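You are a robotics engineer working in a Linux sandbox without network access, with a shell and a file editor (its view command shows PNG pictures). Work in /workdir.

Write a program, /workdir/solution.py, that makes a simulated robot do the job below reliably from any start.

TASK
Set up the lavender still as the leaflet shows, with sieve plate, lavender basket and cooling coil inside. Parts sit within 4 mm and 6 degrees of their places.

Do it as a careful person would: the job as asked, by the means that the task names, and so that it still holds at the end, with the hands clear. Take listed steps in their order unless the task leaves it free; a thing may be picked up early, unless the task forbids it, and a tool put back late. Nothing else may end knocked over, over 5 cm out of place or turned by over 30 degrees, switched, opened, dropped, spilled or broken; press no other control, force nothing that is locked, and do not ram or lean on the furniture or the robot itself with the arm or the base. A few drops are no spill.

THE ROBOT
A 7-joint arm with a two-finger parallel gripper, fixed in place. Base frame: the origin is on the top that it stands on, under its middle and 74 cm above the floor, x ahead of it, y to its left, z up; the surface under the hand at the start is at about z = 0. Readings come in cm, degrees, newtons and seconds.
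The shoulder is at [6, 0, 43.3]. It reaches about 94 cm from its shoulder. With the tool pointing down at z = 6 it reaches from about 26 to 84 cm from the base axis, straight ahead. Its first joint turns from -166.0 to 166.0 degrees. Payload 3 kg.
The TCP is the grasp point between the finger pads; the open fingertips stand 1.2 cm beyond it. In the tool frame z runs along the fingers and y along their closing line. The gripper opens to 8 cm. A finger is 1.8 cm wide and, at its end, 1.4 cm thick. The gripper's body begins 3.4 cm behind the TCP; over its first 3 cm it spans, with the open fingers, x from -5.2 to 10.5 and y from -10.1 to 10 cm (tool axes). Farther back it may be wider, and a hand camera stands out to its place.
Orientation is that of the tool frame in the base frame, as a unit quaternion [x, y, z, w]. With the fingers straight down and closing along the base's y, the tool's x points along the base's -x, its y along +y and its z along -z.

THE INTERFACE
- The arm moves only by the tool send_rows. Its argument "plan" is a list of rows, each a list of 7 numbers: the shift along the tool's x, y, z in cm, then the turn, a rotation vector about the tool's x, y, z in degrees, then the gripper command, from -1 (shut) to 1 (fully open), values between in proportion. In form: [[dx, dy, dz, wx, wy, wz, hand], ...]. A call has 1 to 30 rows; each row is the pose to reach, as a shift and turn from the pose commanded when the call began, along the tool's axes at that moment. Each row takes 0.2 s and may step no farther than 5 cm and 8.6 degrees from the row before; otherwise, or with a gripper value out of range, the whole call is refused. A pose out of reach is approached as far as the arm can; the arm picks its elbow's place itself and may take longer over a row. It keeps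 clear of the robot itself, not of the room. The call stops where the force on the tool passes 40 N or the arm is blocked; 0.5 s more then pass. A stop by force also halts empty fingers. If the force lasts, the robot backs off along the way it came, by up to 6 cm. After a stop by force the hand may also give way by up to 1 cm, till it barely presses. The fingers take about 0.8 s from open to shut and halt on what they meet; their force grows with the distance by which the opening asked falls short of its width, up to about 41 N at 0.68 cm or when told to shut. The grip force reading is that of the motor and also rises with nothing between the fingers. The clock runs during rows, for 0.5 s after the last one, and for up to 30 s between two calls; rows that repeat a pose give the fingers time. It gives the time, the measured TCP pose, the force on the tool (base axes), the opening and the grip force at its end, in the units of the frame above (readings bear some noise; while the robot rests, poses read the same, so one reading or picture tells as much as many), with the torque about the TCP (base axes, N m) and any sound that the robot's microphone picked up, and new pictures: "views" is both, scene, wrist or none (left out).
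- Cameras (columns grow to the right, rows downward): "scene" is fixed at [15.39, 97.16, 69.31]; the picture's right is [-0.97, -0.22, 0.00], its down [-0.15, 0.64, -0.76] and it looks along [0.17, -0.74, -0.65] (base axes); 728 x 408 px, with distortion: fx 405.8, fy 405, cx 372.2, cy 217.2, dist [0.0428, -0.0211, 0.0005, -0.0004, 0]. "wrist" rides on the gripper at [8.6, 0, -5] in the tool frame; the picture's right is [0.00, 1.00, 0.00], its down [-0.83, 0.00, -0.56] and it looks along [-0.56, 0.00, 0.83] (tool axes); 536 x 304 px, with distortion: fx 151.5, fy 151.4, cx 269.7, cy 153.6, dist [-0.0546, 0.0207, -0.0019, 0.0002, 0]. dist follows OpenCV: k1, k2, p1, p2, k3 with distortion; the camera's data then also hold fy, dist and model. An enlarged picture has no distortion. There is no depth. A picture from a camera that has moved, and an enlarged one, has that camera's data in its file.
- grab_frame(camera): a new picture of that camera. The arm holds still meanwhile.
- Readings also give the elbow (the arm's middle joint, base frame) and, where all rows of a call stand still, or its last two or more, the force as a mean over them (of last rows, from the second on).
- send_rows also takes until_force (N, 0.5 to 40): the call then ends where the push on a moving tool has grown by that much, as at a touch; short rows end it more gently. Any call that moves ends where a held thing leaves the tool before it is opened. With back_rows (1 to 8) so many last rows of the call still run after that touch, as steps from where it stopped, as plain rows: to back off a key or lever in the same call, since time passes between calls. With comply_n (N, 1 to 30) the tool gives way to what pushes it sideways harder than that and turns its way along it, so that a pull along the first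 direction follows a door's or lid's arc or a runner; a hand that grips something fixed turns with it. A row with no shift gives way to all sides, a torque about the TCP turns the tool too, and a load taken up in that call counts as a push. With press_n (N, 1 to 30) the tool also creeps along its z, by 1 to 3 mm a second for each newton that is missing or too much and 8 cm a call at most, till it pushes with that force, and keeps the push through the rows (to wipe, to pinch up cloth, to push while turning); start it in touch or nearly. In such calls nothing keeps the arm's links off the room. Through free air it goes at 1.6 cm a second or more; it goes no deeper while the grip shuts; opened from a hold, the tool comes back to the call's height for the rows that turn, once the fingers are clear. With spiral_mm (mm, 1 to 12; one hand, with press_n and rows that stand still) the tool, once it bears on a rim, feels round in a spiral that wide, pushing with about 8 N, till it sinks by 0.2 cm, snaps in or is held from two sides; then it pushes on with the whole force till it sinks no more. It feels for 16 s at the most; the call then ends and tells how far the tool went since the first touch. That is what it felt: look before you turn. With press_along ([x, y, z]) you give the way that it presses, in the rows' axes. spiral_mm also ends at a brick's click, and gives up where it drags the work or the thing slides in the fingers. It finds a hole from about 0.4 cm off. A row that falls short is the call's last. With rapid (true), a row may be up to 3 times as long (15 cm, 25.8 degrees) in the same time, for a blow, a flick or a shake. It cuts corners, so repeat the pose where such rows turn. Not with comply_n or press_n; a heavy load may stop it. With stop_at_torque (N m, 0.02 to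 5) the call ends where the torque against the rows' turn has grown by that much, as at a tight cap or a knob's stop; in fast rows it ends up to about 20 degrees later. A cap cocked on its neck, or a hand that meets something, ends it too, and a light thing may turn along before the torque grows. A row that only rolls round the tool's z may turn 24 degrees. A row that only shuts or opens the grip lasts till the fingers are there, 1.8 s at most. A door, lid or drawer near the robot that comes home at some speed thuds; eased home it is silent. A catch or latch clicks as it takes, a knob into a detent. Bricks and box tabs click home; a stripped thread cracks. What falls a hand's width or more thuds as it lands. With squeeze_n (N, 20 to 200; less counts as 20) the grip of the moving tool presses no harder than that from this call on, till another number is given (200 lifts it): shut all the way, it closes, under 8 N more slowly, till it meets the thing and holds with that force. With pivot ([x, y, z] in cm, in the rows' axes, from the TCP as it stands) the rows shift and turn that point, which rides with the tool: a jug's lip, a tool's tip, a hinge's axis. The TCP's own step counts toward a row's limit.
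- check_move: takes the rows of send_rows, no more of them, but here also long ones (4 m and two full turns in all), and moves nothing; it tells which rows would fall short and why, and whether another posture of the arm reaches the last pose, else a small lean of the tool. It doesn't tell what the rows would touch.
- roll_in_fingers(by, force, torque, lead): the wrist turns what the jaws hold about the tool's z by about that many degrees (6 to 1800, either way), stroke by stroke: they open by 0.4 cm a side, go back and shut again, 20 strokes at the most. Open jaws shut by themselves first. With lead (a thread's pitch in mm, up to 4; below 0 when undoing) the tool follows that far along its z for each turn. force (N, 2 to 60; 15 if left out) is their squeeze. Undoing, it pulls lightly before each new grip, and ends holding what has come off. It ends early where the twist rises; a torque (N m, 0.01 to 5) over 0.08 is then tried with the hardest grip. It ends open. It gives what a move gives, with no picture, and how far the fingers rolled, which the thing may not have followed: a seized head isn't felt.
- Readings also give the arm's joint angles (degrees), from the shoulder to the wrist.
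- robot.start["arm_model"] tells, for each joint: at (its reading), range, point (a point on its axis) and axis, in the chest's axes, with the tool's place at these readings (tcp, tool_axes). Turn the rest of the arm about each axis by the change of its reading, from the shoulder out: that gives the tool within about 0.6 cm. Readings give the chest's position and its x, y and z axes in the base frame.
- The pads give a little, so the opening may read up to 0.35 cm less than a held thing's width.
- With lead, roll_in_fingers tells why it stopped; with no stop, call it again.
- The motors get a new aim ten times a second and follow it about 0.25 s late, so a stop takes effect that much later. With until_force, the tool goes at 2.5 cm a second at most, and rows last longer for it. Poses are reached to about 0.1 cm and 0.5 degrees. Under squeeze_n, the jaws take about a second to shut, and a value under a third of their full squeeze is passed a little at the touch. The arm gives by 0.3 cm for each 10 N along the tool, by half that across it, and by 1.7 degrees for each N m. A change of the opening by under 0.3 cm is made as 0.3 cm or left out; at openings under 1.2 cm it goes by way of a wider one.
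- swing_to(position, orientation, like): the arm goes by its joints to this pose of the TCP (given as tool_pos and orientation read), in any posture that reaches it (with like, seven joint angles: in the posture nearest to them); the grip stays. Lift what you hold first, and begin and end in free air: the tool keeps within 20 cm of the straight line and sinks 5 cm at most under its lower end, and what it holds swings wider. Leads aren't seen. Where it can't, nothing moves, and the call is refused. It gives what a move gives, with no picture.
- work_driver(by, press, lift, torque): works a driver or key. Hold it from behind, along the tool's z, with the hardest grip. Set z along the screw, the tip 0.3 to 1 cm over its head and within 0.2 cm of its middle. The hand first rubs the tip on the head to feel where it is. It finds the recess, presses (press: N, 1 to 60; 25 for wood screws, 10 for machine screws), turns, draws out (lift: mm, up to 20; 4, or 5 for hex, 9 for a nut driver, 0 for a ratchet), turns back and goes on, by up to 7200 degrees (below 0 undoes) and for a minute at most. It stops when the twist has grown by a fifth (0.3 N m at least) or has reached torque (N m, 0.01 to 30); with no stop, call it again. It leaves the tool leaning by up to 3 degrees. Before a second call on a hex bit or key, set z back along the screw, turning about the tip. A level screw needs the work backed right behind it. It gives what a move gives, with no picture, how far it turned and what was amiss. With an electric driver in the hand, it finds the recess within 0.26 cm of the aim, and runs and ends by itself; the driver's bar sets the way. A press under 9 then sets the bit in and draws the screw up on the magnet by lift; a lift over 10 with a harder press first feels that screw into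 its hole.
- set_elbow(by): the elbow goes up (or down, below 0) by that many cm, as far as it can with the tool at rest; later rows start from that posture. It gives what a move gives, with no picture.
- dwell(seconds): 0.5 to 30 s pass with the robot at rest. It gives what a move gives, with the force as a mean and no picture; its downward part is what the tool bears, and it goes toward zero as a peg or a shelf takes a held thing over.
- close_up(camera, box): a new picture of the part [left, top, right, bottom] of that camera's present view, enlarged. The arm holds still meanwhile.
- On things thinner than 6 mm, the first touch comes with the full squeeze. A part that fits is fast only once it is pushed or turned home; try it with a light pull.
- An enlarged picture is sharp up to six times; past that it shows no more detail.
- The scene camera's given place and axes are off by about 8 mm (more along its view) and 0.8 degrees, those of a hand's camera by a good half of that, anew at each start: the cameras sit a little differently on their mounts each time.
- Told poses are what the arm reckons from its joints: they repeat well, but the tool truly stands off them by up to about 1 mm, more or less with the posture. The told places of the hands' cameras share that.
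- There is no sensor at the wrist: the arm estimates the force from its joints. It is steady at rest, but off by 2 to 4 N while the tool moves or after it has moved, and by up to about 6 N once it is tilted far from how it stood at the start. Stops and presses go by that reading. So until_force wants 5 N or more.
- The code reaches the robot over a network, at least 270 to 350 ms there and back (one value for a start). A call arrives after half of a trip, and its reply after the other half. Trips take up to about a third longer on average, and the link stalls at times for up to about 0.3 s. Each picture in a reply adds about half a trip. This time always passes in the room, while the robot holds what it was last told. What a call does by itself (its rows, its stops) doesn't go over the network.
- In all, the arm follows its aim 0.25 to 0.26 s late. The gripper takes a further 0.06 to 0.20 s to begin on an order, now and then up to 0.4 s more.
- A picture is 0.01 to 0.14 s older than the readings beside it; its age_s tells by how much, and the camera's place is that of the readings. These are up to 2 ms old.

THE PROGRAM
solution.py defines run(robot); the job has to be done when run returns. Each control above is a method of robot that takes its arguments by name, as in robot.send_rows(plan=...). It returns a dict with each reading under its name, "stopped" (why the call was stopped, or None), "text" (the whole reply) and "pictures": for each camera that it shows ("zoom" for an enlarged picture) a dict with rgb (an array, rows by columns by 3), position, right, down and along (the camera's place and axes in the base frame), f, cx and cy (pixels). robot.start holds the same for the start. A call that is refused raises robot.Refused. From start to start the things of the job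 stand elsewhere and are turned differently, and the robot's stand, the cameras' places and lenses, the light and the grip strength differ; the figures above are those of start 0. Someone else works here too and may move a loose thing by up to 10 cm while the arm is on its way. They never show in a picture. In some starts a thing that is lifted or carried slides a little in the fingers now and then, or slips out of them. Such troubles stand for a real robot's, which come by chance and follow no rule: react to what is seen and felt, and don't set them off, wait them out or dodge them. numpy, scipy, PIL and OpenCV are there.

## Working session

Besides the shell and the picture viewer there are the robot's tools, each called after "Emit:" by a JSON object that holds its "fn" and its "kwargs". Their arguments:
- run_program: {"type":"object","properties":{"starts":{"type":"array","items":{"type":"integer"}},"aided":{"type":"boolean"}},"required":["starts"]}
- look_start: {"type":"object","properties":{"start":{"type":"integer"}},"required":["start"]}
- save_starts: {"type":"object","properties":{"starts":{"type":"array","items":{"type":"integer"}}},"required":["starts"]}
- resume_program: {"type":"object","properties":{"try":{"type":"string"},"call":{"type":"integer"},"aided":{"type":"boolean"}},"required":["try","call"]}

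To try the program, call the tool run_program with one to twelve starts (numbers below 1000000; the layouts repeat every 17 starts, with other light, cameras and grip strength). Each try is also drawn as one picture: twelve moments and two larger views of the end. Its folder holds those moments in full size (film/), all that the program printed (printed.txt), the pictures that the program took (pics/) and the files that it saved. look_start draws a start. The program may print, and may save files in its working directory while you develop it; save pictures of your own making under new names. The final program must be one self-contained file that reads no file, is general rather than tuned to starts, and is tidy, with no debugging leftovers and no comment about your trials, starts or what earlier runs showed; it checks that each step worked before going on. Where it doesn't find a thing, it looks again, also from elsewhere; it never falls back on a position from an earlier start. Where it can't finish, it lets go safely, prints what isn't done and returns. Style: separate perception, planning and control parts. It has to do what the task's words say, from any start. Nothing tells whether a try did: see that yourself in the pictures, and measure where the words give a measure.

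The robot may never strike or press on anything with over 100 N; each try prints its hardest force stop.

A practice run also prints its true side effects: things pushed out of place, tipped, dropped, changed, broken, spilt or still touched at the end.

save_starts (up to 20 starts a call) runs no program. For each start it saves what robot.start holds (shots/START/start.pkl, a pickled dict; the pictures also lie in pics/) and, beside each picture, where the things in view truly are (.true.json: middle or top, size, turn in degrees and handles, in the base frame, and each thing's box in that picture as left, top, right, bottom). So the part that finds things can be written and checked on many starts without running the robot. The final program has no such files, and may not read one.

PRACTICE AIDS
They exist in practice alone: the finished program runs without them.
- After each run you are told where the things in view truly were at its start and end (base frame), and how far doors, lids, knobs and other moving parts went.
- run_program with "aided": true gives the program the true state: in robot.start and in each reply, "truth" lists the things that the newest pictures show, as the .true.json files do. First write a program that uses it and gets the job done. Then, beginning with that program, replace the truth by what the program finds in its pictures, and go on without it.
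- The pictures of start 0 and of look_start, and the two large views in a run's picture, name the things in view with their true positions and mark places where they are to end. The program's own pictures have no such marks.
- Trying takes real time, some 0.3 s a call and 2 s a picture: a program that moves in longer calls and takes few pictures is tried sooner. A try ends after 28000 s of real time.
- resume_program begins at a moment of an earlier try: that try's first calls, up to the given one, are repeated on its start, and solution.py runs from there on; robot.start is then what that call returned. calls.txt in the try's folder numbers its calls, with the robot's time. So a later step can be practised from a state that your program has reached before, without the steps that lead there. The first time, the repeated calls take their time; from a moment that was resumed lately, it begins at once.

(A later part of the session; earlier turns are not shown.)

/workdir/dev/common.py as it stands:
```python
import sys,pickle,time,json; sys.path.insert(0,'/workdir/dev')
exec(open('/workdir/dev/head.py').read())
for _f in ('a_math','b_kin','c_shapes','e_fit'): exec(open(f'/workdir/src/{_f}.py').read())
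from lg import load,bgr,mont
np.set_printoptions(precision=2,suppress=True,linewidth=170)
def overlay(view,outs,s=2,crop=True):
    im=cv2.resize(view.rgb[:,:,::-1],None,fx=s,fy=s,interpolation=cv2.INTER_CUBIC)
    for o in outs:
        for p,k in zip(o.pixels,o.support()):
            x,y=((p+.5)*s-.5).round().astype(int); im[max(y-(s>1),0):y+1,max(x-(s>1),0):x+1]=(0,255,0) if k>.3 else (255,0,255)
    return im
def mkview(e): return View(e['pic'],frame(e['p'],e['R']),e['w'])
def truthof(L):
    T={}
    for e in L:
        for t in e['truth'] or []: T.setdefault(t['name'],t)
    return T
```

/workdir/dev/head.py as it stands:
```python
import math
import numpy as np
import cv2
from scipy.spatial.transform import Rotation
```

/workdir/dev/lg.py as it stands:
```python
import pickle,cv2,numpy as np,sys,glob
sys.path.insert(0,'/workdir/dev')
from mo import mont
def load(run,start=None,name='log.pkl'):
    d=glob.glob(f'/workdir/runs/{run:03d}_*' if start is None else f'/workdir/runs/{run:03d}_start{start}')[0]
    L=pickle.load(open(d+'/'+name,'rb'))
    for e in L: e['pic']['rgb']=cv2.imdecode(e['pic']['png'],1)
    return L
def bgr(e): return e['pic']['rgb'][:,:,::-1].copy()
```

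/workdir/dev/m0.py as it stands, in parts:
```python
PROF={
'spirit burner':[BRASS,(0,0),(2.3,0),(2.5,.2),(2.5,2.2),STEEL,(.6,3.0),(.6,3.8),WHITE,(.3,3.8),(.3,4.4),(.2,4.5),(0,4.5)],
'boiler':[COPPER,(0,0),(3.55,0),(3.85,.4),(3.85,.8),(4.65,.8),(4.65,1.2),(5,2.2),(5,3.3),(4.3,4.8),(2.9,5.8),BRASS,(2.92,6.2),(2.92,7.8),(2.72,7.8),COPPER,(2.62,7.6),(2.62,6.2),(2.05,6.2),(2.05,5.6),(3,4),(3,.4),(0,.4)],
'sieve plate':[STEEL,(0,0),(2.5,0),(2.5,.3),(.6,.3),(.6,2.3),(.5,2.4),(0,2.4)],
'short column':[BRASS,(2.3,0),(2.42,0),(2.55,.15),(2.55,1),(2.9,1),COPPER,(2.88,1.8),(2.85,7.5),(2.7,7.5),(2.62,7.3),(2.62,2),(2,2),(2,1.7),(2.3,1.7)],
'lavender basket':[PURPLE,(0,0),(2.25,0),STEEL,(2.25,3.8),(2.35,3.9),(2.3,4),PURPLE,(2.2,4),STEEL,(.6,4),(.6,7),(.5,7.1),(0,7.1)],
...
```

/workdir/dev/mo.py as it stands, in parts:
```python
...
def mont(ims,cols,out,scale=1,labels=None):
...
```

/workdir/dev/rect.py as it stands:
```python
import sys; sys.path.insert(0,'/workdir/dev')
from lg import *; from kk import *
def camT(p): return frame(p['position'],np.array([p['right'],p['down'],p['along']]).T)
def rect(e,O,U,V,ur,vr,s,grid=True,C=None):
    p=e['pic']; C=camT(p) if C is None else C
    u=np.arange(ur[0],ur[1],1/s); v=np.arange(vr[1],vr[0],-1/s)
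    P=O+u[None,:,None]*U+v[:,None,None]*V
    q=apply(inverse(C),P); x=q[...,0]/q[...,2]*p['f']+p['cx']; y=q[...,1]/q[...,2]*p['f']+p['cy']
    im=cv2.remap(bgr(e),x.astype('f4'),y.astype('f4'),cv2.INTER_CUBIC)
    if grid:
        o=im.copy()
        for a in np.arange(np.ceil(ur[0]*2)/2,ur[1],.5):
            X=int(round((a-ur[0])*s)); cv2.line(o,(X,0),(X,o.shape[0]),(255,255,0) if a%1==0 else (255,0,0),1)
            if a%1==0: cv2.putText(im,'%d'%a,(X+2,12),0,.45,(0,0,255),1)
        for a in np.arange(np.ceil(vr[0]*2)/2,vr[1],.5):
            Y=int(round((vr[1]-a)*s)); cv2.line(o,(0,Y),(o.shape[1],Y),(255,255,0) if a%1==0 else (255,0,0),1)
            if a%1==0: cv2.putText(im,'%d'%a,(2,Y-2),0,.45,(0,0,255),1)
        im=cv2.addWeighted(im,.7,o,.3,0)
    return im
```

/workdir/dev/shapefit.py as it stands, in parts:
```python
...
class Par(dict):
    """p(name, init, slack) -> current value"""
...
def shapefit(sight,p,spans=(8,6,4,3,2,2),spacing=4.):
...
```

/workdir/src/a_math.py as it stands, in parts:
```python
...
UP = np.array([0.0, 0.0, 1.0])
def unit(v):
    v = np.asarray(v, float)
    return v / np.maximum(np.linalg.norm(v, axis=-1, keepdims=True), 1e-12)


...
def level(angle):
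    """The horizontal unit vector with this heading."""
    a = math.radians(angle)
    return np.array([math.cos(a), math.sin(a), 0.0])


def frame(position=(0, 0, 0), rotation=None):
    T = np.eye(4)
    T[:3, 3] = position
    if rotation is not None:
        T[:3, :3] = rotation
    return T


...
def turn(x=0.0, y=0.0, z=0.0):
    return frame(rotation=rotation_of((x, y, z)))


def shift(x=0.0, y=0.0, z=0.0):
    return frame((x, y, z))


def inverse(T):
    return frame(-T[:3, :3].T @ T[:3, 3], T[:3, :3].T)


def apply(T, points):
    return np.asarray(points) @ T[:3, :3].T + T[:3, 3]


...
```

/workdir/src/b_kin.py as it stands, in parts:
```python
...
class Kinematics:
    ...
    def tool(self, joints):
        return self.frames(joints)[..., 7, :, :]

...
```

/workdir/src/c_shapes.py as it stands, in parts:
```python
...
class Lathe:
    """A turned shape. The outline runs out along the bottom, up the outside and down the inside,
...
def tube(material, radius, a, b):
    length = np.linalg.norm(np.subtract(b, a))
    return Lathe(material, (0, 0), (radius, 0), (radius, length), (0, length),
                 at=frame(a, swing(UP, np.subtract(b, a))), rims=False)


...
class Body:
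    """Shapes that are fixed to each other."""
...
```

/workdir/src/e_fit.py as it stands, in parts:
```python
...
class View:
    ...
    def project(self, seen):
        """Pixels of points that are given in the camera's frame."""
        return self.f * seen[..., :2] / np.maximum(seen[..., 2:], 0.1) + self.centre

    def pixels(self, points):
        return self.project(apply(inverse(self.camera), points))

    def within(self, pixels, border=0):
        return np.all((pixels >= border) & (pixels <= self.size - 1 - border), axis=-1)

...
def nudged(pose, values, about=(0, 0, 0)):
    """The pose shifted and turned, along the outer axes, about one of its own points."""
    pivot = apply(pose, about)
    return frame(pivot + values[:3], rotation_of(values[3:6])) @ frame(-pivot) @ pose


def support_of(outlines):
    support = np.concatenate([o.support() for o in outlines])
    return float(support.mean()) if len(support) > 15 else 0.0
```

Emit:
{"fn": "run_program", "kwargs": {"starts": [2,10], "aided": true}}

```text
start 2: the program ran to its end; ended at 72 s after 44 calls; force stops 0; side effects: none; picture: runs/009_start2/film.png
truly, at the start (base frame, cm): still stand middle [26.4, 23.7, 6.7], turned -92.0 degrees; spirit burner middle [2.9, 28.0, 2.3], turned 158.0 degrees; large ring middle [30.8, 52.9, 0.5], turned 106.0 degrees; boiler middle [50.2, 20.5, 3.9], turned -116.0 degrees; sieve plate middle [17.7, 63.4, 1.2], turned -79.0 degrees; short column middle [35.5, 65.7, 3.8], turned -37.0 degrees; lavender basket middle [43.2, 40.6, 3.6], turned 58.0 degrees; onion dome middle [6.1, 63.5, 3.5], turned -104.0 degrees; funnel middle [29.8, -18.2, 1.4], turned 114.0 degrees; small ring middle [19.9, -2.7, 0.5], turned -90.0 degrees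; tall cooler middle [33.0, -28.8, 5.0], turned 170.0 degrees; cooling coil middle [44.7, 5.8, 2.3], turned -47.0 degrees; swan neck middle [42.0, -12.0, 5.7], turned -90.0 degrees; parts board middle [38.5, -12.0, 2.9], turned -90.0 degrees; lavender plant middle [63.7, -15.5, 15.9], turned -90.0 degrees; oil phial middle [64.5, 6.0, 4.0], turned -70.0 degrees
truly, at the end (base frame, cm): still stand middle [26.4, 23.7, 6.7], turned -92.0 degrees; spirit burner middle [2.9, 28.0, 2.3], turned 158.0 degrees; large ring middle [30.8, 52.9, 0.5], turned 106.0 degrees; boiler middle [50.2, 20.5, 3.9], turned -116.0 degrees; sieve plate middle [17.7, 63.4, 1.2], turned -79.0 degrees; short column middle [35.5, 65.7, 3.8], turned -37.0 degrees; lavender basket middle [43.2, 40.6, 3.6], turned 58.0 degrees; onion dome middle [6.1, 63.5, 3.5], turned -104.0 degrees; blue flask middle [14.3, -14.6, 2.6], turned -143.0 degrees; funnel middle [29.8, -18.2, 1.4], turned 114.0 degrees; small ring middle [19.9, -2.7, 0.5], turned -90.0 degrees; tall cooler middle [33.0, -28.8, 5.0], turned 170.0 degrees; cooling coil middle [44.7, 5.8, 2.3], turned -47.0 degrees; swan neck middle [42.0, -12.0, 5.7], turned -90.0 degrees; thermometer middle [15.2, -22.1, 1.4], turned -63.0 degrees
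skip [29.08 20.7  25.  ] [108.34 -77.56 -83.02 164.79 -79.99  79.82   3.  ]
skip [25.83 23.83 25.  ] [116.36 -75.29 -82.64 164.88 -79.03  77.71 -69.  ]
skip [26.4 29.1 25. ] [-14.56 -42.29  80.2  159.1   60.78  49.44 103.  ]
unsafe [ 41.4 -12.   23. ]
skip [ 34.03 -13.24  25.  ] [  42.43  -88.3   -84.57  164.5   -84.31   89.81 -153.  ]
unsafe [ 42.  -19.4  22. ]
skip [42.   -7.86 21.  ] [-111.61   50.96   86.01  155.18  -74.47   53.53 -193.  ]
skip [ 42. -12.  21.] [-82.55  -0.31  64.3  159.99   0.8   20.15 -19.  ]
skip [ -0.92 -30.22  21.  ] [   8.58   74.27  -88.38  164.56   87.26   74.43 -185.  ]
skip [ 26.36 -23.37  21.  ] [ 62.52  73.43 -88.48 164.57  86.93  73.64  49.  ]
skip [ 20.45 -30.43  21.  ] [  41.3    62.53  -88.21  160.11   81.6    63.69 -169.  ]
skip [ 32.59 -15.93  21.  ] [ 80.44  61.6  -89.95 164.81  81.99  62.66  45.  ]
unsafe [42.    9.16 21.  ]
skip [  0.54 -30.51  21.  ] [-31.51 -64.05 -90.38 164.74 -83.06  64.93 -71.  ]
skip [ 21.82 -26.66  21.  ] [-127.9   -58.7    89.65  164.91   80.67   59.99   47.  ]
unsafe [44.  0. 34.]
unsafe [44.  0. 34.]
unsafe [19.   35.71 34.  ]
unsafe [19.   35.71 34.  ]

start 10: the program ran to its end; ended at 32 s after 18 calls; force stops 0; side effects: none; picture: runs/009_start10/film.png
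truly, at the start (base frame, cm): still stand middle [35.0, 7.9, 6.7], turned -174.0 degrees; spirit burner middle [42.2, 58.5, 2.3], turned -177.0 degrees; large ring middle [27.7, 37.3, 0.5], turned -93.0 degrees; boiler middle [43.2, 35.6, 3.9], turned -72.0 degrees; sieve plate middle [11.1, 29.9, 1.2], turned 82.0 degrees; short column middle [39.7, 49.0, 3.8], turned 30.0 degrees; lavender basket middle [24.0, 52.4, 3.6], turned 125.0 degrees; onion dome middle [30.6, 24.6, 3.5], turned -117.0 degrees; blue flask middle [20.1, -12.5, 2.6], turned -66.0 degrees; funnel middle [33.0, -39.4, 1.8], turned -149.0 degrees; small ring middle [30.0, -17.0, 0.5], turned -95.0 degrees; tall cooler middle [15.3, -28.4, 5.0], turned -75.0 degrees; cooling coil middle [42.8, -13.4, 7.0], turned -97.0 degrees; swan neck middle [48.9, -21.2, 5.7], turned -97.0 degrees; thermometer middle [31.4, -30.4, 1.4], turned 70.0 degrees; leaflet middle [60.9, 43.0, 13.3], turned -90.0 degrees
truly, at the end (base frame, cm): still stand middle [35.0, 7.9, 6.7], turned -174.0 degrees; spirit burner middle [42.2, 58.5, 2.3], turned -177.0 degrees; large ring middle [27.7, 37.3, 0.5], turned -93.0 degrees; boiler middle [43.2, 35.6, 3.9], turned -72.0 degrees; sieve plate middle [11.1, 29.9, 1.2], turned 82.0 degrees; short column middle [39.7, 49.0, 3.8], turned 30.0 degrees; lavender basket middle [24.0, 52.4, 3.6], turned 125.0 degrees; onion dome middle [30.6, 24.6, 3.5], turned -117.0 degrees; blue flask middle [20.1, -12.5, 2.6], turned -66.0 degrees; funnel middle [33.0, -39.4, 1.8], turned -149.0 degrees; small ring middle [30.0, -17.0, 0.5], turned -95.0 degrees; tall cooler middle [15.3, -28.4, 5.0], turned -75.0 degrees; cooling coil middle [42.8, -13.4, 7.0], turned -97.0 degrees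; swan neck middle [48.9, -21.2, 5.7], turned -97.0 degrees; thermometer middle [31.4, -30.4, 1.4], turned 70.0 degrees
[20.32 50.94 36.  ]
```

```bash
cd /workdir && cat > dev/t.py <<'E'
exec(open('/workdir/dev/common.py').read())
from rect import rect
L=[e for e in load(9,10) if e['tag']=='hand']; print(len(L))
ims=[]
for k,e in enumerate(L):
    d=np.array(e['pic']['along']); R=e['R']; side=abs(d@R[:,1])>.7
    U=R[:,0] if side else R[:,1]
    print(k,side,d@R)
    if k%2==0: ims.append(rect(e,e['p'],U,-R[:,2],(-12,12),(-3,12),40))
    else: ims.append(rect(e,e['p'],U,-R[:,2],(-24,24),(-3,27),20,grid=True))
mont(ims[:2]+ims[-2:] if len(ims)>4 else ims,2,'v/a.png')
mont([bgr(e) for e in load(9,2) if e['tag'] not in('start','wide')],4,'v/b.png',.8,[e['tag'] for e in load(9,2) if e['tag'] not in('start','wide')])
E
python3 dev/t.py
```

```text
8
0 True [-0.    1.    0.09]
1 True [-0.    1.    0.09]
2 True [ 0.   -1.    0.09]
3 True [ 0.   -1.    0.09]
4 False [1.   0.01 0.1 ]
5 False [1.   0.01 0.1 ]
6 False [-1.   -0.01  0.09]
7 False [-1.   -0.01  0.09]
```

View /workdir/v/a.png

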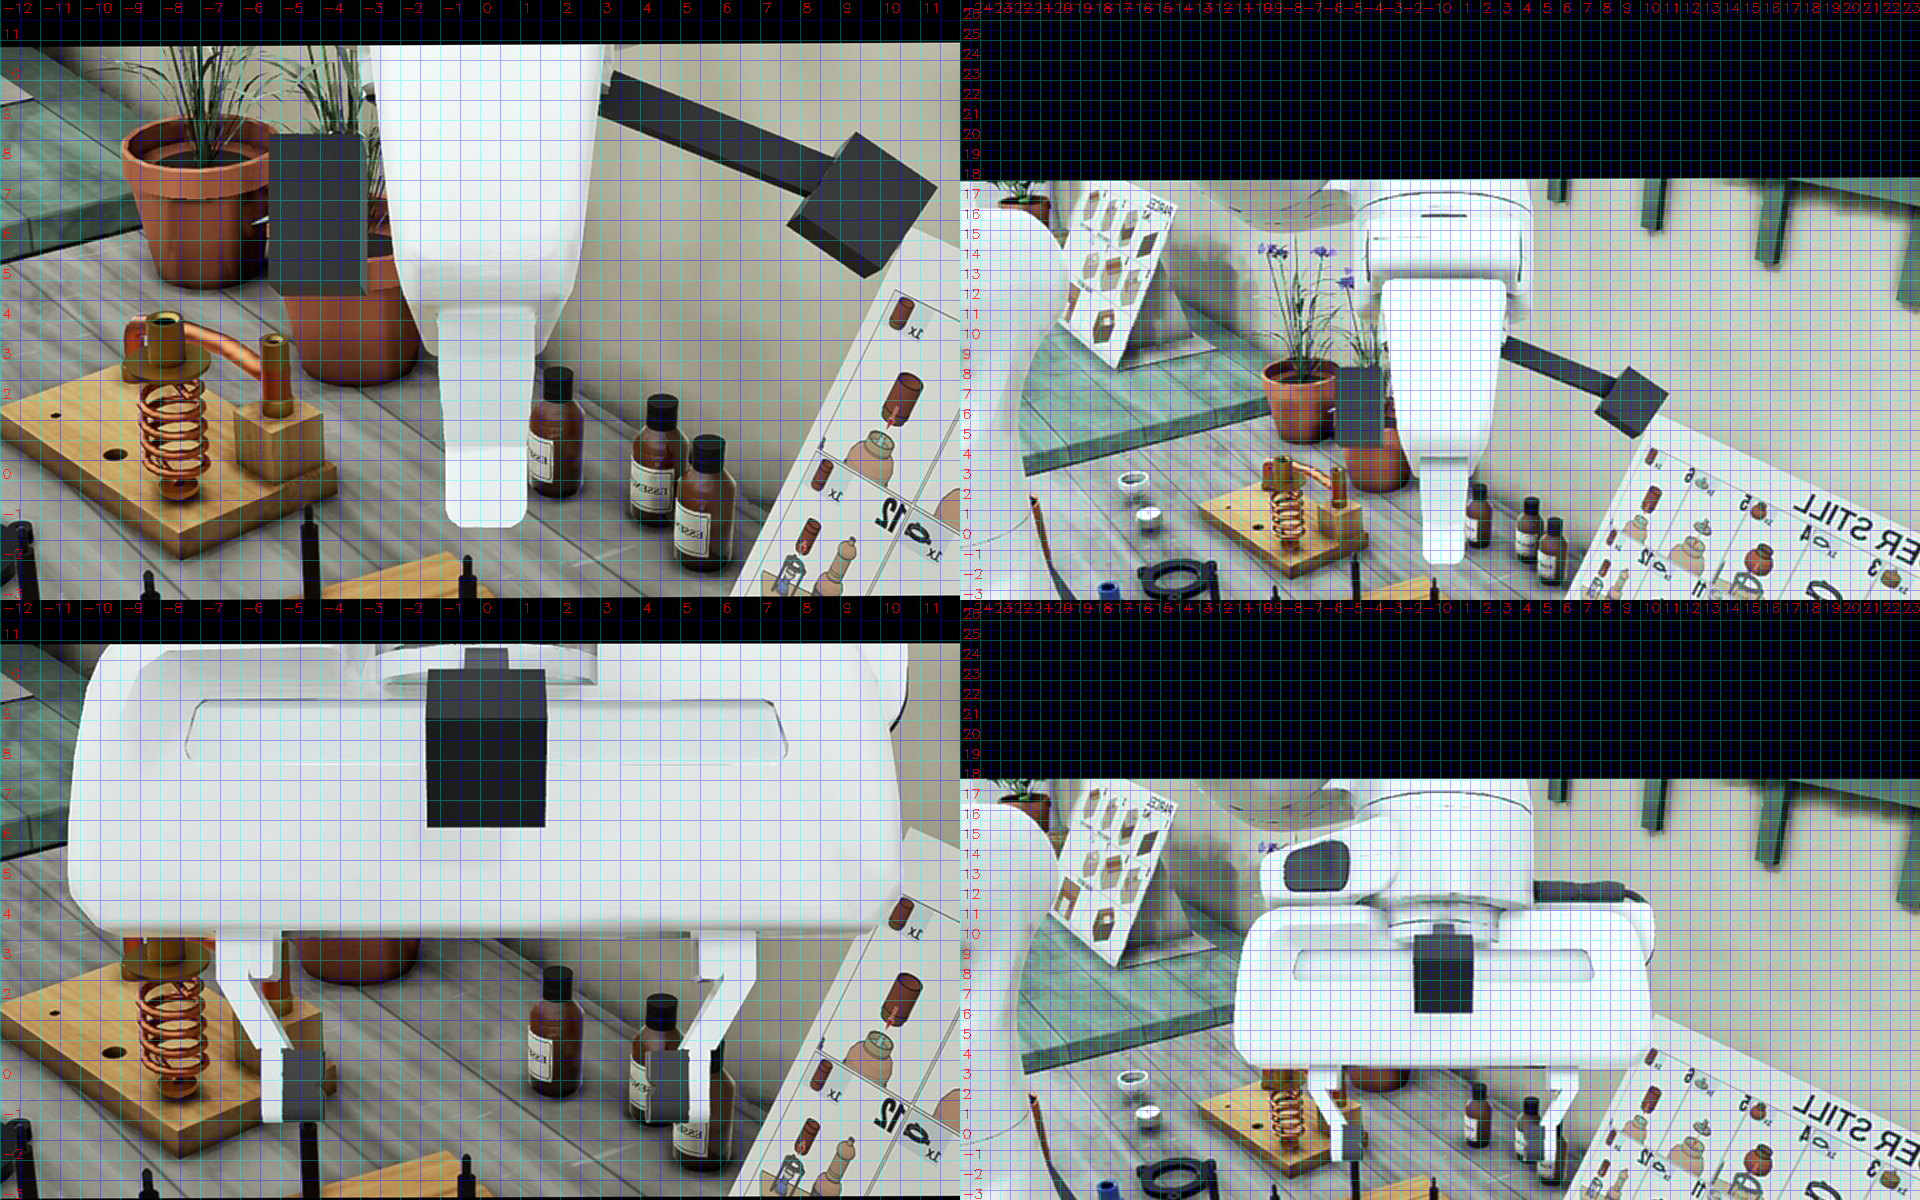

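View /workdir/v/b.png

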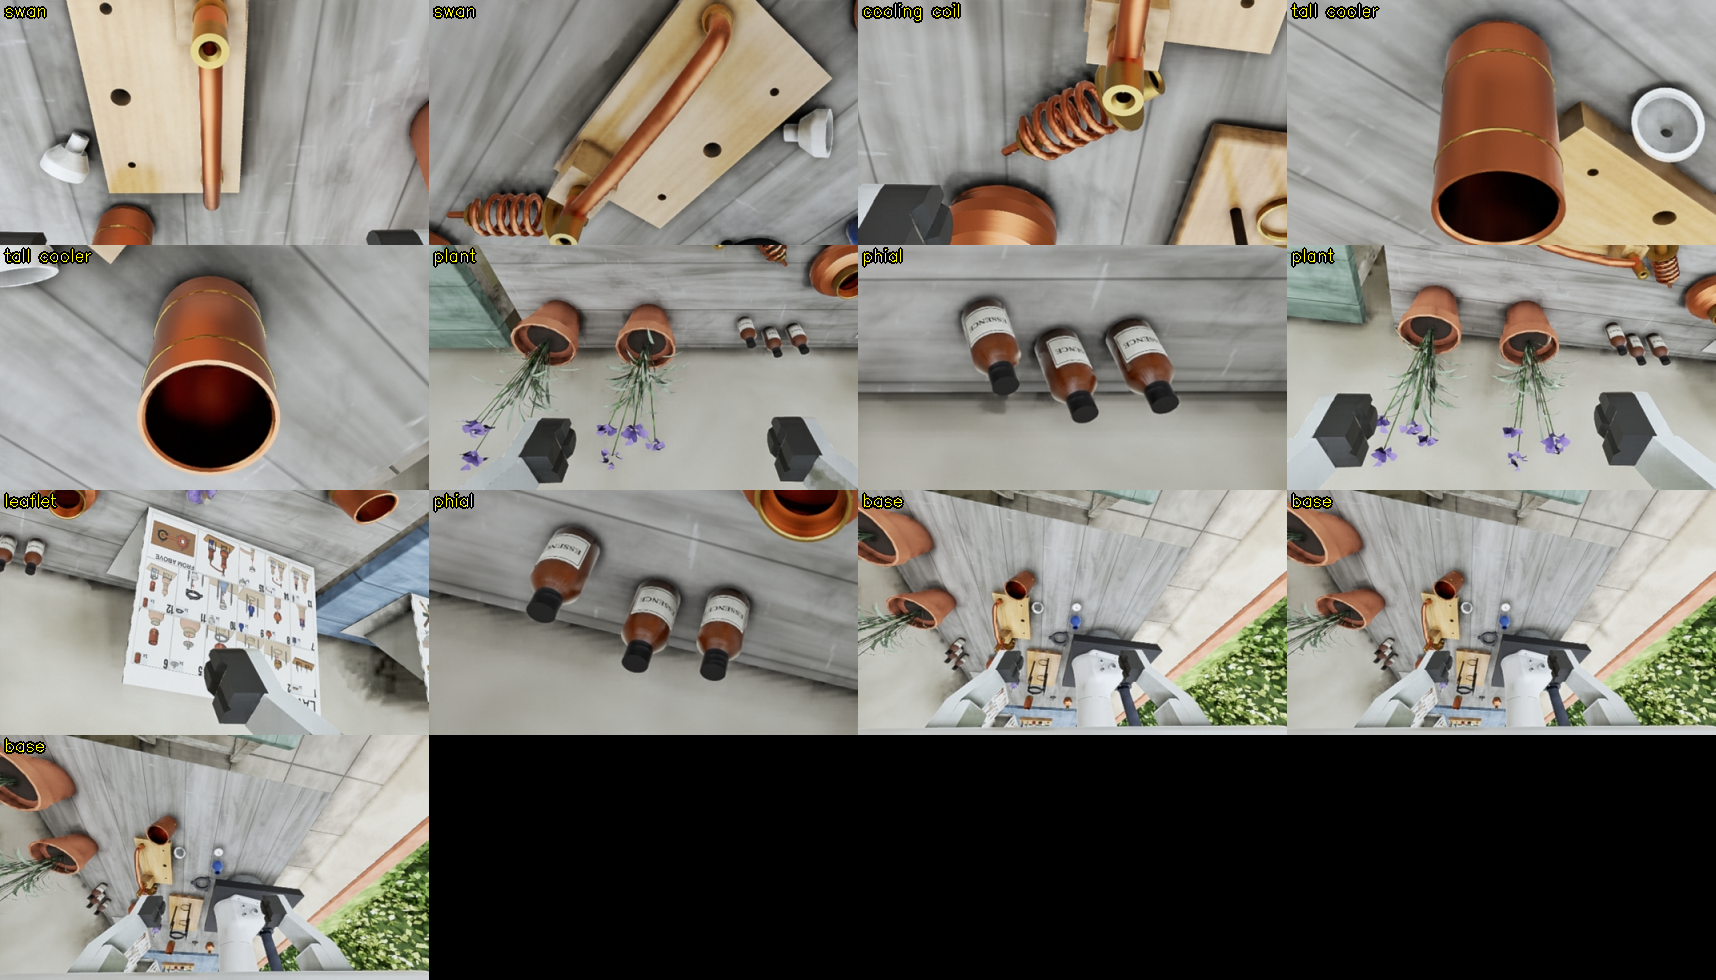

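```bash
cd /workdir
cat > dev/t.py <<'E'
exec(open('/workdir/dev/common.py').read())
from rect import rect,camT
m5=pickle.load(open('dev/f1.pkl','rb'))[0][:6]; m2=pickle.load(open('dev/f2.pkl','rb'))['mount2']; print(m5)
ims=[]
for run,st,m in((5,10,m5),(9,2,m2),(7,2,m2)):
    L=load(run,st); t=truthof(L)['swan neck']; c=np.array([*t['centre'][:2],0]); U=level(t['yaw'])
    for e in L:
        if e['cam']!='zoom': continue
        C=camT(e['pic'])@nudged(np.eye(4),m); v=mkview(e)
        d=unit(c+[0,0,6]-C[:3,3]); ob=abs(d@np.cross(U,UP))
        if v.within(v.pixels(np.array([c+U*8+[0,0,2],c-U*8+[0,0,8]])),-20).all() and ob>.25:
            print(run,e['tag'],ob); ims.append(rect(e,c,U,UP,(-10,10),(-1,12),45,C=C))
mont(ims[:4],2,'v/a.png')
E
python3 dev/t.py
```

```text
[ 0.19 -0.07  0.89 -0.32 -0.07  0.26]
5 swan neck 0.6302157858295533
9 plant 0.44460302300128
9 base 0.42745853742396234
9 base 0.4272427176401099
9 base 0.42745756200230417
7 wide 0.44703837768221383
```

View /workdir/v/a.png

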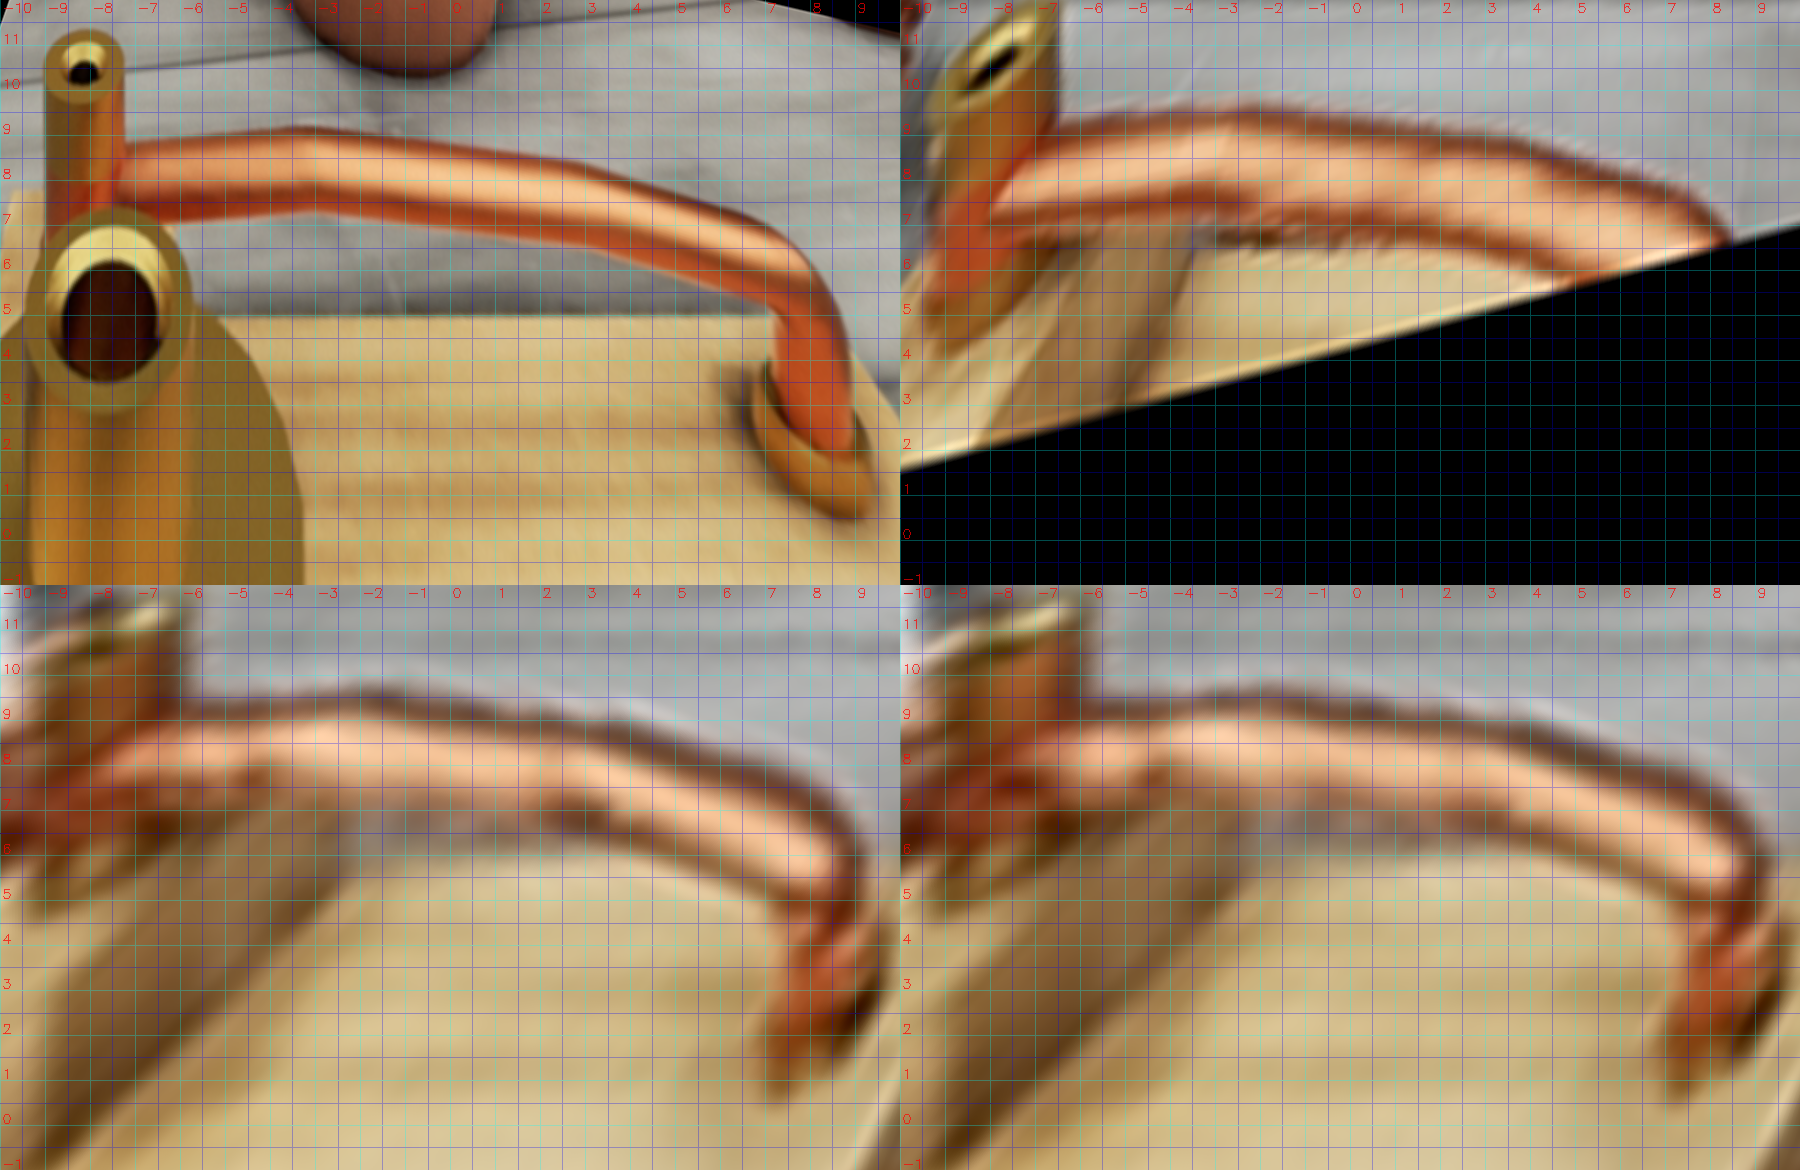

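```bash
cd /workdir && cat > dev/f3.py <<'E'
exec(open('/workdir/dev/shapefit.py').read()); exec(open('/workdir/dev/m0.py').read())
PROF['blue flask']=[BLUE,(0,0),(2,0),(2.2,.2),(2.2,2.6),(1.15,3.8),(1.15,5.2),(.9,5.2),(.82,5.05),(.82,3.5),(0,3.5)]
PROF['tall cooler']=[COPPER,(.45,0),(2.2,0),(2.35,.2),(2.35,.8),(2.85,.8),BRASS,(2.85,2.3),COPPER,(2.85,2.5),BRASS,(2.85,7.4),COPPER,(2.85,7.6),(2.85,10),(2.7,10),(2.6,9.8),(2.6,1.6),(1.3,1.2),(.45,.6)]
PROF['oil phial']=[GLASS,(0,0),(1.7,0),WHITE,(1.7,1.2),GLASS,(1.7,4),(1.7,5),(.8,6.3),IRON,(.9,6.6),(.9,8),(0,8)]
PROF['lavender plant']=[CLAY,(0,0),(3.8,0),(5,7.5),(5.5,7.5),(5.5,9.5),(4.8,9.5),IRON,(4.6,8),(0,8)]
def lathe(p,name,prof,sl=.12,at=None):
    out=[]
    for it in prof:
        if isinstance(it,tuple): out.append(tuple(v if v<=.011 else p('%s %s%.2f'%(name,k,v),v,sl) for k,v in zip('rz',it)))
        else: out.append(it)
    return Lathe(*out,at=at)
def text(p,name,prof):
    N='TABLE COPPER BRASS STEEL WHITE IRON PURPLE BLUE WOOD CLAY GLASS HAND'.split(); o=[]
    for it in prof:
        o.append('(%s)'%','.join('0' if v<=.011 else '%.2f%s'%(p['%s %s%.2f'%(name,k,v)],'?' if p.sd['%s %s%.2f'%(name,k,v)]>.05 else '') for k,v in zip('rz',it)) if isinstance(it,tuple) else N[it])
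    return ','.join(o)
def stand():
    sh=[Box(WOOD,(-17,17),(-8.5,8.5),(0,2.1))]
    for x,R,S,r in((-7,5.8,8,2.7),(9,4.6,12,2.4)):
        sh.append(Lathe(BRASS,(r,2.1),(r+.3,2.1),(r+.3,2.9),(r,2.9),at=shift(x)))
        for a in(90,210,330): sh.append(Lathe(IRON,(0,2.1),(.45,2.1),(.45,S),(.24,S),(.24,S+1.2),(.12,S+1.45),(0,S+1.45),at=frame(level(a)*R+[x,0,0])))
    return Body(*sh)
F2=pickle.load(open('/workdir/dev/f2.pkl','rb')); M={(7,s):F2[f'mount{s}'] for s in(4,2,8)}; M[9,2]=M[7,2]; M[5,10]=pickle.load(open('/workdir/dev/f1.pkl','rb'))[0][:6]
D={}
for k in M:
    L=load(*k); V=[mkview(e) for e in L if e['cam']=='zoom' and e['tag'] not in('wide','base','fingers')]
    for v in V: v.camera=v.told@nudged(np.eye(4),M[k])
    D[k]=(truthof(L),V)
def fingers(w): return Body(*[Box(HAND,(-1.1,1.1),(s*w/2,s*(w/2+1.5)),(-.7,1.2)) for s in(1,-1)],*[Box(HAND,(-1.1,1.1),(s*(w/2+.8),s*(w/2+2.7)),(-3.4,-.7)) for s in(1,-1)])
def views(name,minpx=45):
    out=[]
    for k,(T,V) in D.items():
        if name not in T: continue
        t=T[name]; c=np.array(t['centre'])
        for v in V:
            q=apply(inverse(v.camera),c)
            if q[2]>3 and v.within(v.project(q),5) and max(t['size'])*v.f/q[2]>minpx: out.append((k,t,v))
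    return out
LUG=[IRON,(.45,0),(.75,0),(.75,1),(.3,1),(.3,.2)]
def body(p,n):
    if n=='swan neck':
        path=[(0,7.2),(4.9,7.6),(11,6.8),(15.2,5.4),(16,3.7),(16,1.8)]
        path=[np.array([x if k in(0,4,5) else p(f'x{k}',x,.3),0,p(f'z{k}',z,.3)]) for k,(x,z) in enumerate(path)]
        sw=[lathe(p,'hi',HI),lathe(p,'lo',LO,at=shift(16))]+[tube(COPPER,p('pipe',.6),a,b) for a,b in zip(path,path[1:])]
        for s in sw: s.at=shift(-8,0,.6)@s.at; s.middle=s.middle+[-8,0,.6]
        h=p('board h',2.,.3); b=p('block',1.7,.3)
        return Body(*sw,Box(WOOD,(p('x0',-10.5),p('x1',10.5)),(p('y0',-9.5,.3),p('y1',2.5,.3)),(0,h)),Box(WOOD,(-8-b,-8+b),(-b,b),(h,p('block h',5.8))))
    sh=[lathe(p,n,PROF[n],.5 if n in('oil phial','lavender plant') else .25 if n in('blue flask','tall cooler') else .12)]
    if 'ring' in n: sh+=[lathe(p,'lug',LUG,at=frame(level(a)*p('R',5.8 if 'large' in n else 4.6))) for a in(90,210,330)]
    return Body(*sh)
HI=[BRASS,(0,3.8),(.45,3.8),(.55,3.95),(.55,5.2),(1,5.2),(1,5.6),COPPER,(.8,5.6),BRASS,(.8,8.6),(.8,10.1),(.52,10.1),(.35,9.85),(.35,8),(0,8)]
LO=[BRASS,(0,0),(.45,0),(.55,.15),(.55,1.4),(1,1.4),(1,1.8),(0,1.8)]
G6={'spirit burner':4.2,'boiler':7.2,'short column':6.2,'onion dome':6.5,'funnel':3.2,'thermometer':2.2}
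if __name__=='__main__':
  L6=load(6); ims=[]; labs=[]
  for n in sys.argv[1:]:
    VV=[x for x in views(n) if x[1]['tilt']<5 and not(n=='cooling coil' and x[0]!=(5,10))]
    S6=[e for e in L6 if e['tag']==n and e['pic']['rgb'].shape[0]>400 and n in G6]; S6=[(e,mkview(e)) for e in S6]
    def sight(p):
        B=body(p,n); out=[]
        for k,t,v in VV:
            d=p(f'_pose{k}',np.zeros(3),[.3,.3,1] if n not in('oil phial','lavender plant') else [1,1,1]); P=frame([t['centre'][0]+d[0],t['centre'][1]+d[1],.6*(n=='cooling coil')*0])@turn(z=t['yaw']+d[2])
            if 'ring' in n: P=P@shift(y=-(.7 if 'large' in n else .75))
            out.append((v,v.camera,B,P,((fingers(v.opening),v.tool),)))
        for j,(e,v) in enumerate(S6):
            P=v.tool@turn(y=180)@shift(z=-G6[n]); d=p(f'_s{j}',np.zeros(6),[.5]*3+[3]*3); P=nudged(P,d,(0,0,G6[n]))
            out.append((v,v.camera,B,P,((fingers(v.opening),nudged(v.tool,np.r_[d[:3],0,0,0])),)))
        return out
    p=Par(); sight(p); keep=dict(p.slack)
    for k in p:
        if k[0]!='_': p.slack[k]=p.slack[k]*1e-3
    shapefit(sight,p,(20,14,10,6,4)); p.slack=keep
    O=shapefit(sight,p,(6,5,4,3,3,2,2))
    print(n,[round(support_of([o]),2) for o in O])
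    if n=='swan neck': print(text(p,'hi',HI),'\n',text(p,'lo',LO)); print({k:round(float(v),2) for k,v in p.items() if k[:2] not in('hi','lo','_p')})
    else: print('  ',text(p,n,PROF[n]))
    if 'ring' in n: print('  ',text(p,'lug',LUG),p['R'])
    print('   ',[v.round(2).tolist() for k,v in p.items() if k[:2]=='_p'])
    for o in sorted(O,key=lambda o:-len(o.points))[:4]:
        im=overlay(o.view,[o],1); c=int(np.clip(o.pixels[:,0].mean()-180,0,im.shape[1]-360)); r=int(np.clip(o.pixels[:,1].mean()-153,0,im.shape[0]-306)); ims.append(im[r:r+306,c:c+360]); labs.append(n)
  mont(ims,4,'/workdir/v/'+sys.argv[1][:3]+'.png',1.2,labs)
E
(python3 dev/f3.py 'spirit burner' boiler 'sieve plate' 'short column' 'lavender basket' > v/1.txt &  python3 dev/f3.py 'onion dome' 'blue flask' funnel 'tall cooler' thermometer > v/2.txt; wait); cat v/1.txt v/2.txt
```

```text
spirit burner [0.92, 0.77, 0.91, 0.89, 0.38, 0.79, 0.91]
   BRASS,(0,0),(2.30,0),(2.51,0.21),(2.51,2.19),STEEL,(0.60,3.02),(0.60,3.81),WHITE,(0.30,3.81),(0.30,4.38),(0.20,4.51),(0,4.51)
    [[-0.09, -0.19, -0.0], [-0.21, 0.21, 0.0], [0.04, 0.03, 0.0]]
boiler [0.83, 0.91, 0.83, 0.81, 0.92, 0.89, 0.84, 0.85, 0.79, 0.79, 0.87, 0.85, 0.81, 0.8, 0.8, 0.82, 0.84, 0.83, 0.93, 0.86, 0.89, 0.85]
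   COPPER,(0,0),(3.59,0),(3.93,0.54),(3.93,0.90),(4.69,0.90),(4.69,1.19?),(4.99,2.21?),(4.99,3.41),(4.30,4.82),(2.85,5.81),BRASS,(2.91,6.21),(2.91,7.82),(2.67,7.82),COPPER,(2.58,7.70),(2.58,6.21),(1.96,6.21),(1.96,5.88),(3.07?,4.04?),(3.07?,0.54),(0,0.54)
    [[0.08, -0.04, -0.0], [0.02, -0.22, 0.0], [-0.08, 0.13, 0.0], [0.05, -0.14, -0.0], [-0.02, 0.07, 0.0]]
sieve plate [0.9, 0.89]
   STEEL,(0,0),(2.52,0),(2.52,0.11),(0.58,0.11),(0.58,2.35?),(0.52,2.30?),(0,2.30?)
    [[-0.07, 0.14, -0.0]]
short column [0.62, 0.68, 0.81, 0.8, 0.73, 0.91, 0.6, 0.81, 0.28, 0.88, 0.75]
   BRASS,(2.29,0),(2.38?,0),(2.55,0.01),(2.55,0.99),(2.89,0.99),COPPER,(2.88,1.91),(2.84,7.50),(2.60,7.50),(2.52,7.32?),(2.52,1.93),(1.89,1.93),(1.89,1.58),(2.29,1.58)
    [[0.09, 0.05, 0.0], [-0.09, -0.17, 0.0], [0.03, -0.03, 0.0]]
lavender basket [0.79, 0.81, 0.79, 0.8, 0.78, 0.79, 0.85, 0.8, 0.73, 1.0, 0.76]
   PURPLE,(0,0),(2.17,0),STEEL,(2.17,3.78?),(2.31?,3.94?),(2.36,4.02),PURPLE,(2.24,4.02),STEEL,(0.59,4.02),(0.59,7.04),(0.51,7.14),(0,7.14)
    [[-0.08, -0.06, -0.0], [-0.05, 0.05, -0.0], [0.09, 0.03, 0.0]]
onion dome [0.93, 0.93, 0.85, 0.87, 0.86, 0.94, 0.91, 0.89, 0.82, 0.92, 0.76]
   BRASS,(2.31,0),(2.40,0),(2.46,0.15?),(2.46,1.00),(2.85,1.00),COPPER,(2.85,1.31),(3.40,1.91),(3.55,2.56?),(3.40,3.53),(2.72,4.33),BRASS,(1.09,5.24),(1.09,7.06),(0.82,7.06),COPPER,(0.64,6.80),(0.64,4.50?),(2.31,2.99?)
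    [[0.11, -0.05, 0.0], [-0.06, 0.09, 0.0], [0.13, 0.12, 0.0]]
blue flask [0.64, 0.84, 0.9, 0.3]
   BLUE,(0,0),(1.98?,0),(2.20,0.19),(2.20,1.95),(1.16,3.59?),(1.16,5.17),(0.91,5.17),(0.79,5.03),(0.79,3.38),(0,3.38)
    [[0.2, 0.26, 0.0], [0.03, 0.05, -0.0]]
funnel [0.82, 0.94, 0.94, 0.78]
   WHITE,(0.39,0),(0.63,0),(0.75,0.12),(0.75,1.40),(1.20,1.40),(2.00,2.61),(2.00,3.63),(1.68,3.63),(1.68,2.64),(0.39,1.59?)
    [[-0.07, 0.21, 0.0]]
tall cooler [0.72, 0.69, 0.67, 0.63, 0.63, 0.83, 0.8, 0.78, 0.71, 0.74, 0.64, 0.7, 0.75, 0.72, 0.93, 0.62]
   COPPER,(0.38,0),(2.20?,0),(2.40?,0.19?),(2.40?,0.91),(2.87,0.91),BRASS,(2.87,2.84),COPPER,(2.87,2.88),BRASS,(2.87,8.00),COPPER,(2.87,8.01),(2.87,10.09),(2.67,10.09),(2.56,9.72?),(2.56,1.32?),(1.34,1.22?),(0.38,0.59?)
    [[0.07, 0.09, 0.0], [0.01, -0.12, -0.0], [0.1, 0.24, -0.0], [0.03, -0.08, 0.0], [-0.12, 0.06, -0.0]]
thermometer [1.0, 0.63, 0.61, 0.88, 0.77]
   STEEL,(0,0),(0.17,0),(0.30,0.08),(0.30,1.51),(1.66,1.51),(1.66,2.55?),WHITE,(1.63,2.83),(0,2.83)
    [[0.03, 0.05, 0.0]]
```

```bash
cd /workdir && (python3 dev/f3.py 'large ring' 'small ring' 'cooling coil' > v/1.txt &  python3 dev/f3.py 'swan neck' 'oil phial' 'lavender plant' > v/2.txt; wait); cat v/1.txt v/2.txt; python3 -c "
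import cv2,numpy as np
a=[cv2.imread(f'/workdir/v/{n}.png') for n in('lar','swa')]; cv2.imwrite('/workdir/v/a.png',np.vstack(a))"
```

```text
large ring [0.8, 0.85, 0.77, 0.88, 0.87, 0.84, 0.79, 0.79, 0.83, 0.83, 0.8, 0.79, 0.79, 0.77, 0.81, 0.76, 0.8]
   IRON,(4.10,0),(5.20,0),(5.20,1.00),(4.10,1.00),(4.10,0.98)
   IRON,(0.45?,0),(0.75,0),(0.75,0.99),(0.22,0.99),(0.22,0.19?) 5.791461134067772
    [[0.13, 0.01, 0.03], [-0.07, -0.24, -0.21], [-0.03, 0.08, 0.24], [0.14, 0.21, 0.1]]
small ring [0.69, 0.59, 0.78, 0.75, 0.73, 0.51, 0.86, 0.73, 0.69, 0.58, 0.54, 0.69, 0.69, 0.51, 0.73, 0.42]
   IRON,(2.46,0),(4.00,0),(4.00,1.01),(2.48,1.01),(2.46,1.09)
   IRON,(0.45?,0),(0.73,0),(0.73,0.99),(0.23,0.99),(0.23,0.18?) 4.586753183998273
    [[0.13, -0.02, -0.01], [0.08, -0.24, 0.02], [0.02, 0.16, -0.01], [0.07, 0.04, -0.03]]
cooling coil [0.93, 0.66]
   COPPER,(0,0),(0.25?,0),(0.36?,0.10?),BRASS,(0.36?,2.10?),(1.16,2.58?),(1.16,2.96?),(0,2.96?),(0,11.04),(2.49,11.04),(2.49,11.34),(1.09,11.34),(1.09,14.05),(0.81,14.05),(0.63,13.77?),(0.63,12.00?),(0,12.00?)
    [[-0.0, -0.05, 0.0]]
swan neck [0.78, 0.81, 0.81, 0.85, 0.76, 0.76, 0.56, 0.76, 0.7, 0.86, 0.85, 0.82, 0.74, 0.71, 0.81, 0.83, 0.81, 0.81, 0.77, 0.78, 0.89, 0.25, 0.8, 0.61]
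BRASS,(0,3.80?),(0.45?,3.80?),(0.55?,3.95?),(0.55?,5.20?),(1.00,5.20?),(1.00,5.50?),COPPER,(0.88,5.50?),BRASS,(0.88,8.58?),(0.88,10.12),(0.43,10.12),(0.38?,9.85?),(0.38?,8.00?),(0,8.00?) 
 BRASS,(0,0),(0.45?,0),(0.52?,0.16?),(0.52?,1.45?),(0.99,1.45?),(0.99,1.81?),(0,1.81?)
{'z0': 7.42, 'x1': 5.07, 'z1': 7.86, 'x2': 11.05, 'z2': 7.06, 'x3': 15.5, 'z3': 5.59, 'z4': 3.82, 'z5': 1.8, 'pipe': 0.64, 'board h': 2.04, 'block': 2.01, 'x0': -10.5, 'y0': -9.55, 'y1': 2.54, 'block h': 5.8}
    [[0.08, -0.05, -0.04], [-0.01, -0.17, -0.07], [-0.01, 0.19, 0.15], [-0.03, -0.09, -0.1], [-0.14, 0.12, -0.01]]
oil phial [0.84, 0.87, 0.85, 0.85, 0.83, 0.84, 0.8, 0.81, 0.76, 0.81, 0.87, 0.87]
   GLASS,(0,0),(1.72,0),WHITE,(1.72,1.28),GLASS,(1.72,4.39),(1.72,4.62?),(0.92?,6.32?),IRON,(0.90,6.53?),(0.90,8.12),(0,8.12)
    [[0.07, -0.07, -0.0], [-0.01, -0.21, 0.0], [-0.07, 0.16, 0.0], [0.03, -0.17, -0.0]]
lavender plant [0.82, 0.81, 0.83, 0.78]
   CLAY,(0,0),(3.97?,0),(5.53?,7.38?),(5.39,7.38?),(5.39,10.33?),(5.38,10.33?),IRON,(4.02,8.12?),(0,8.12?)
    [[-0.25, -0.68, -0.0], [-0.25, -0.7, 0.0]]
```

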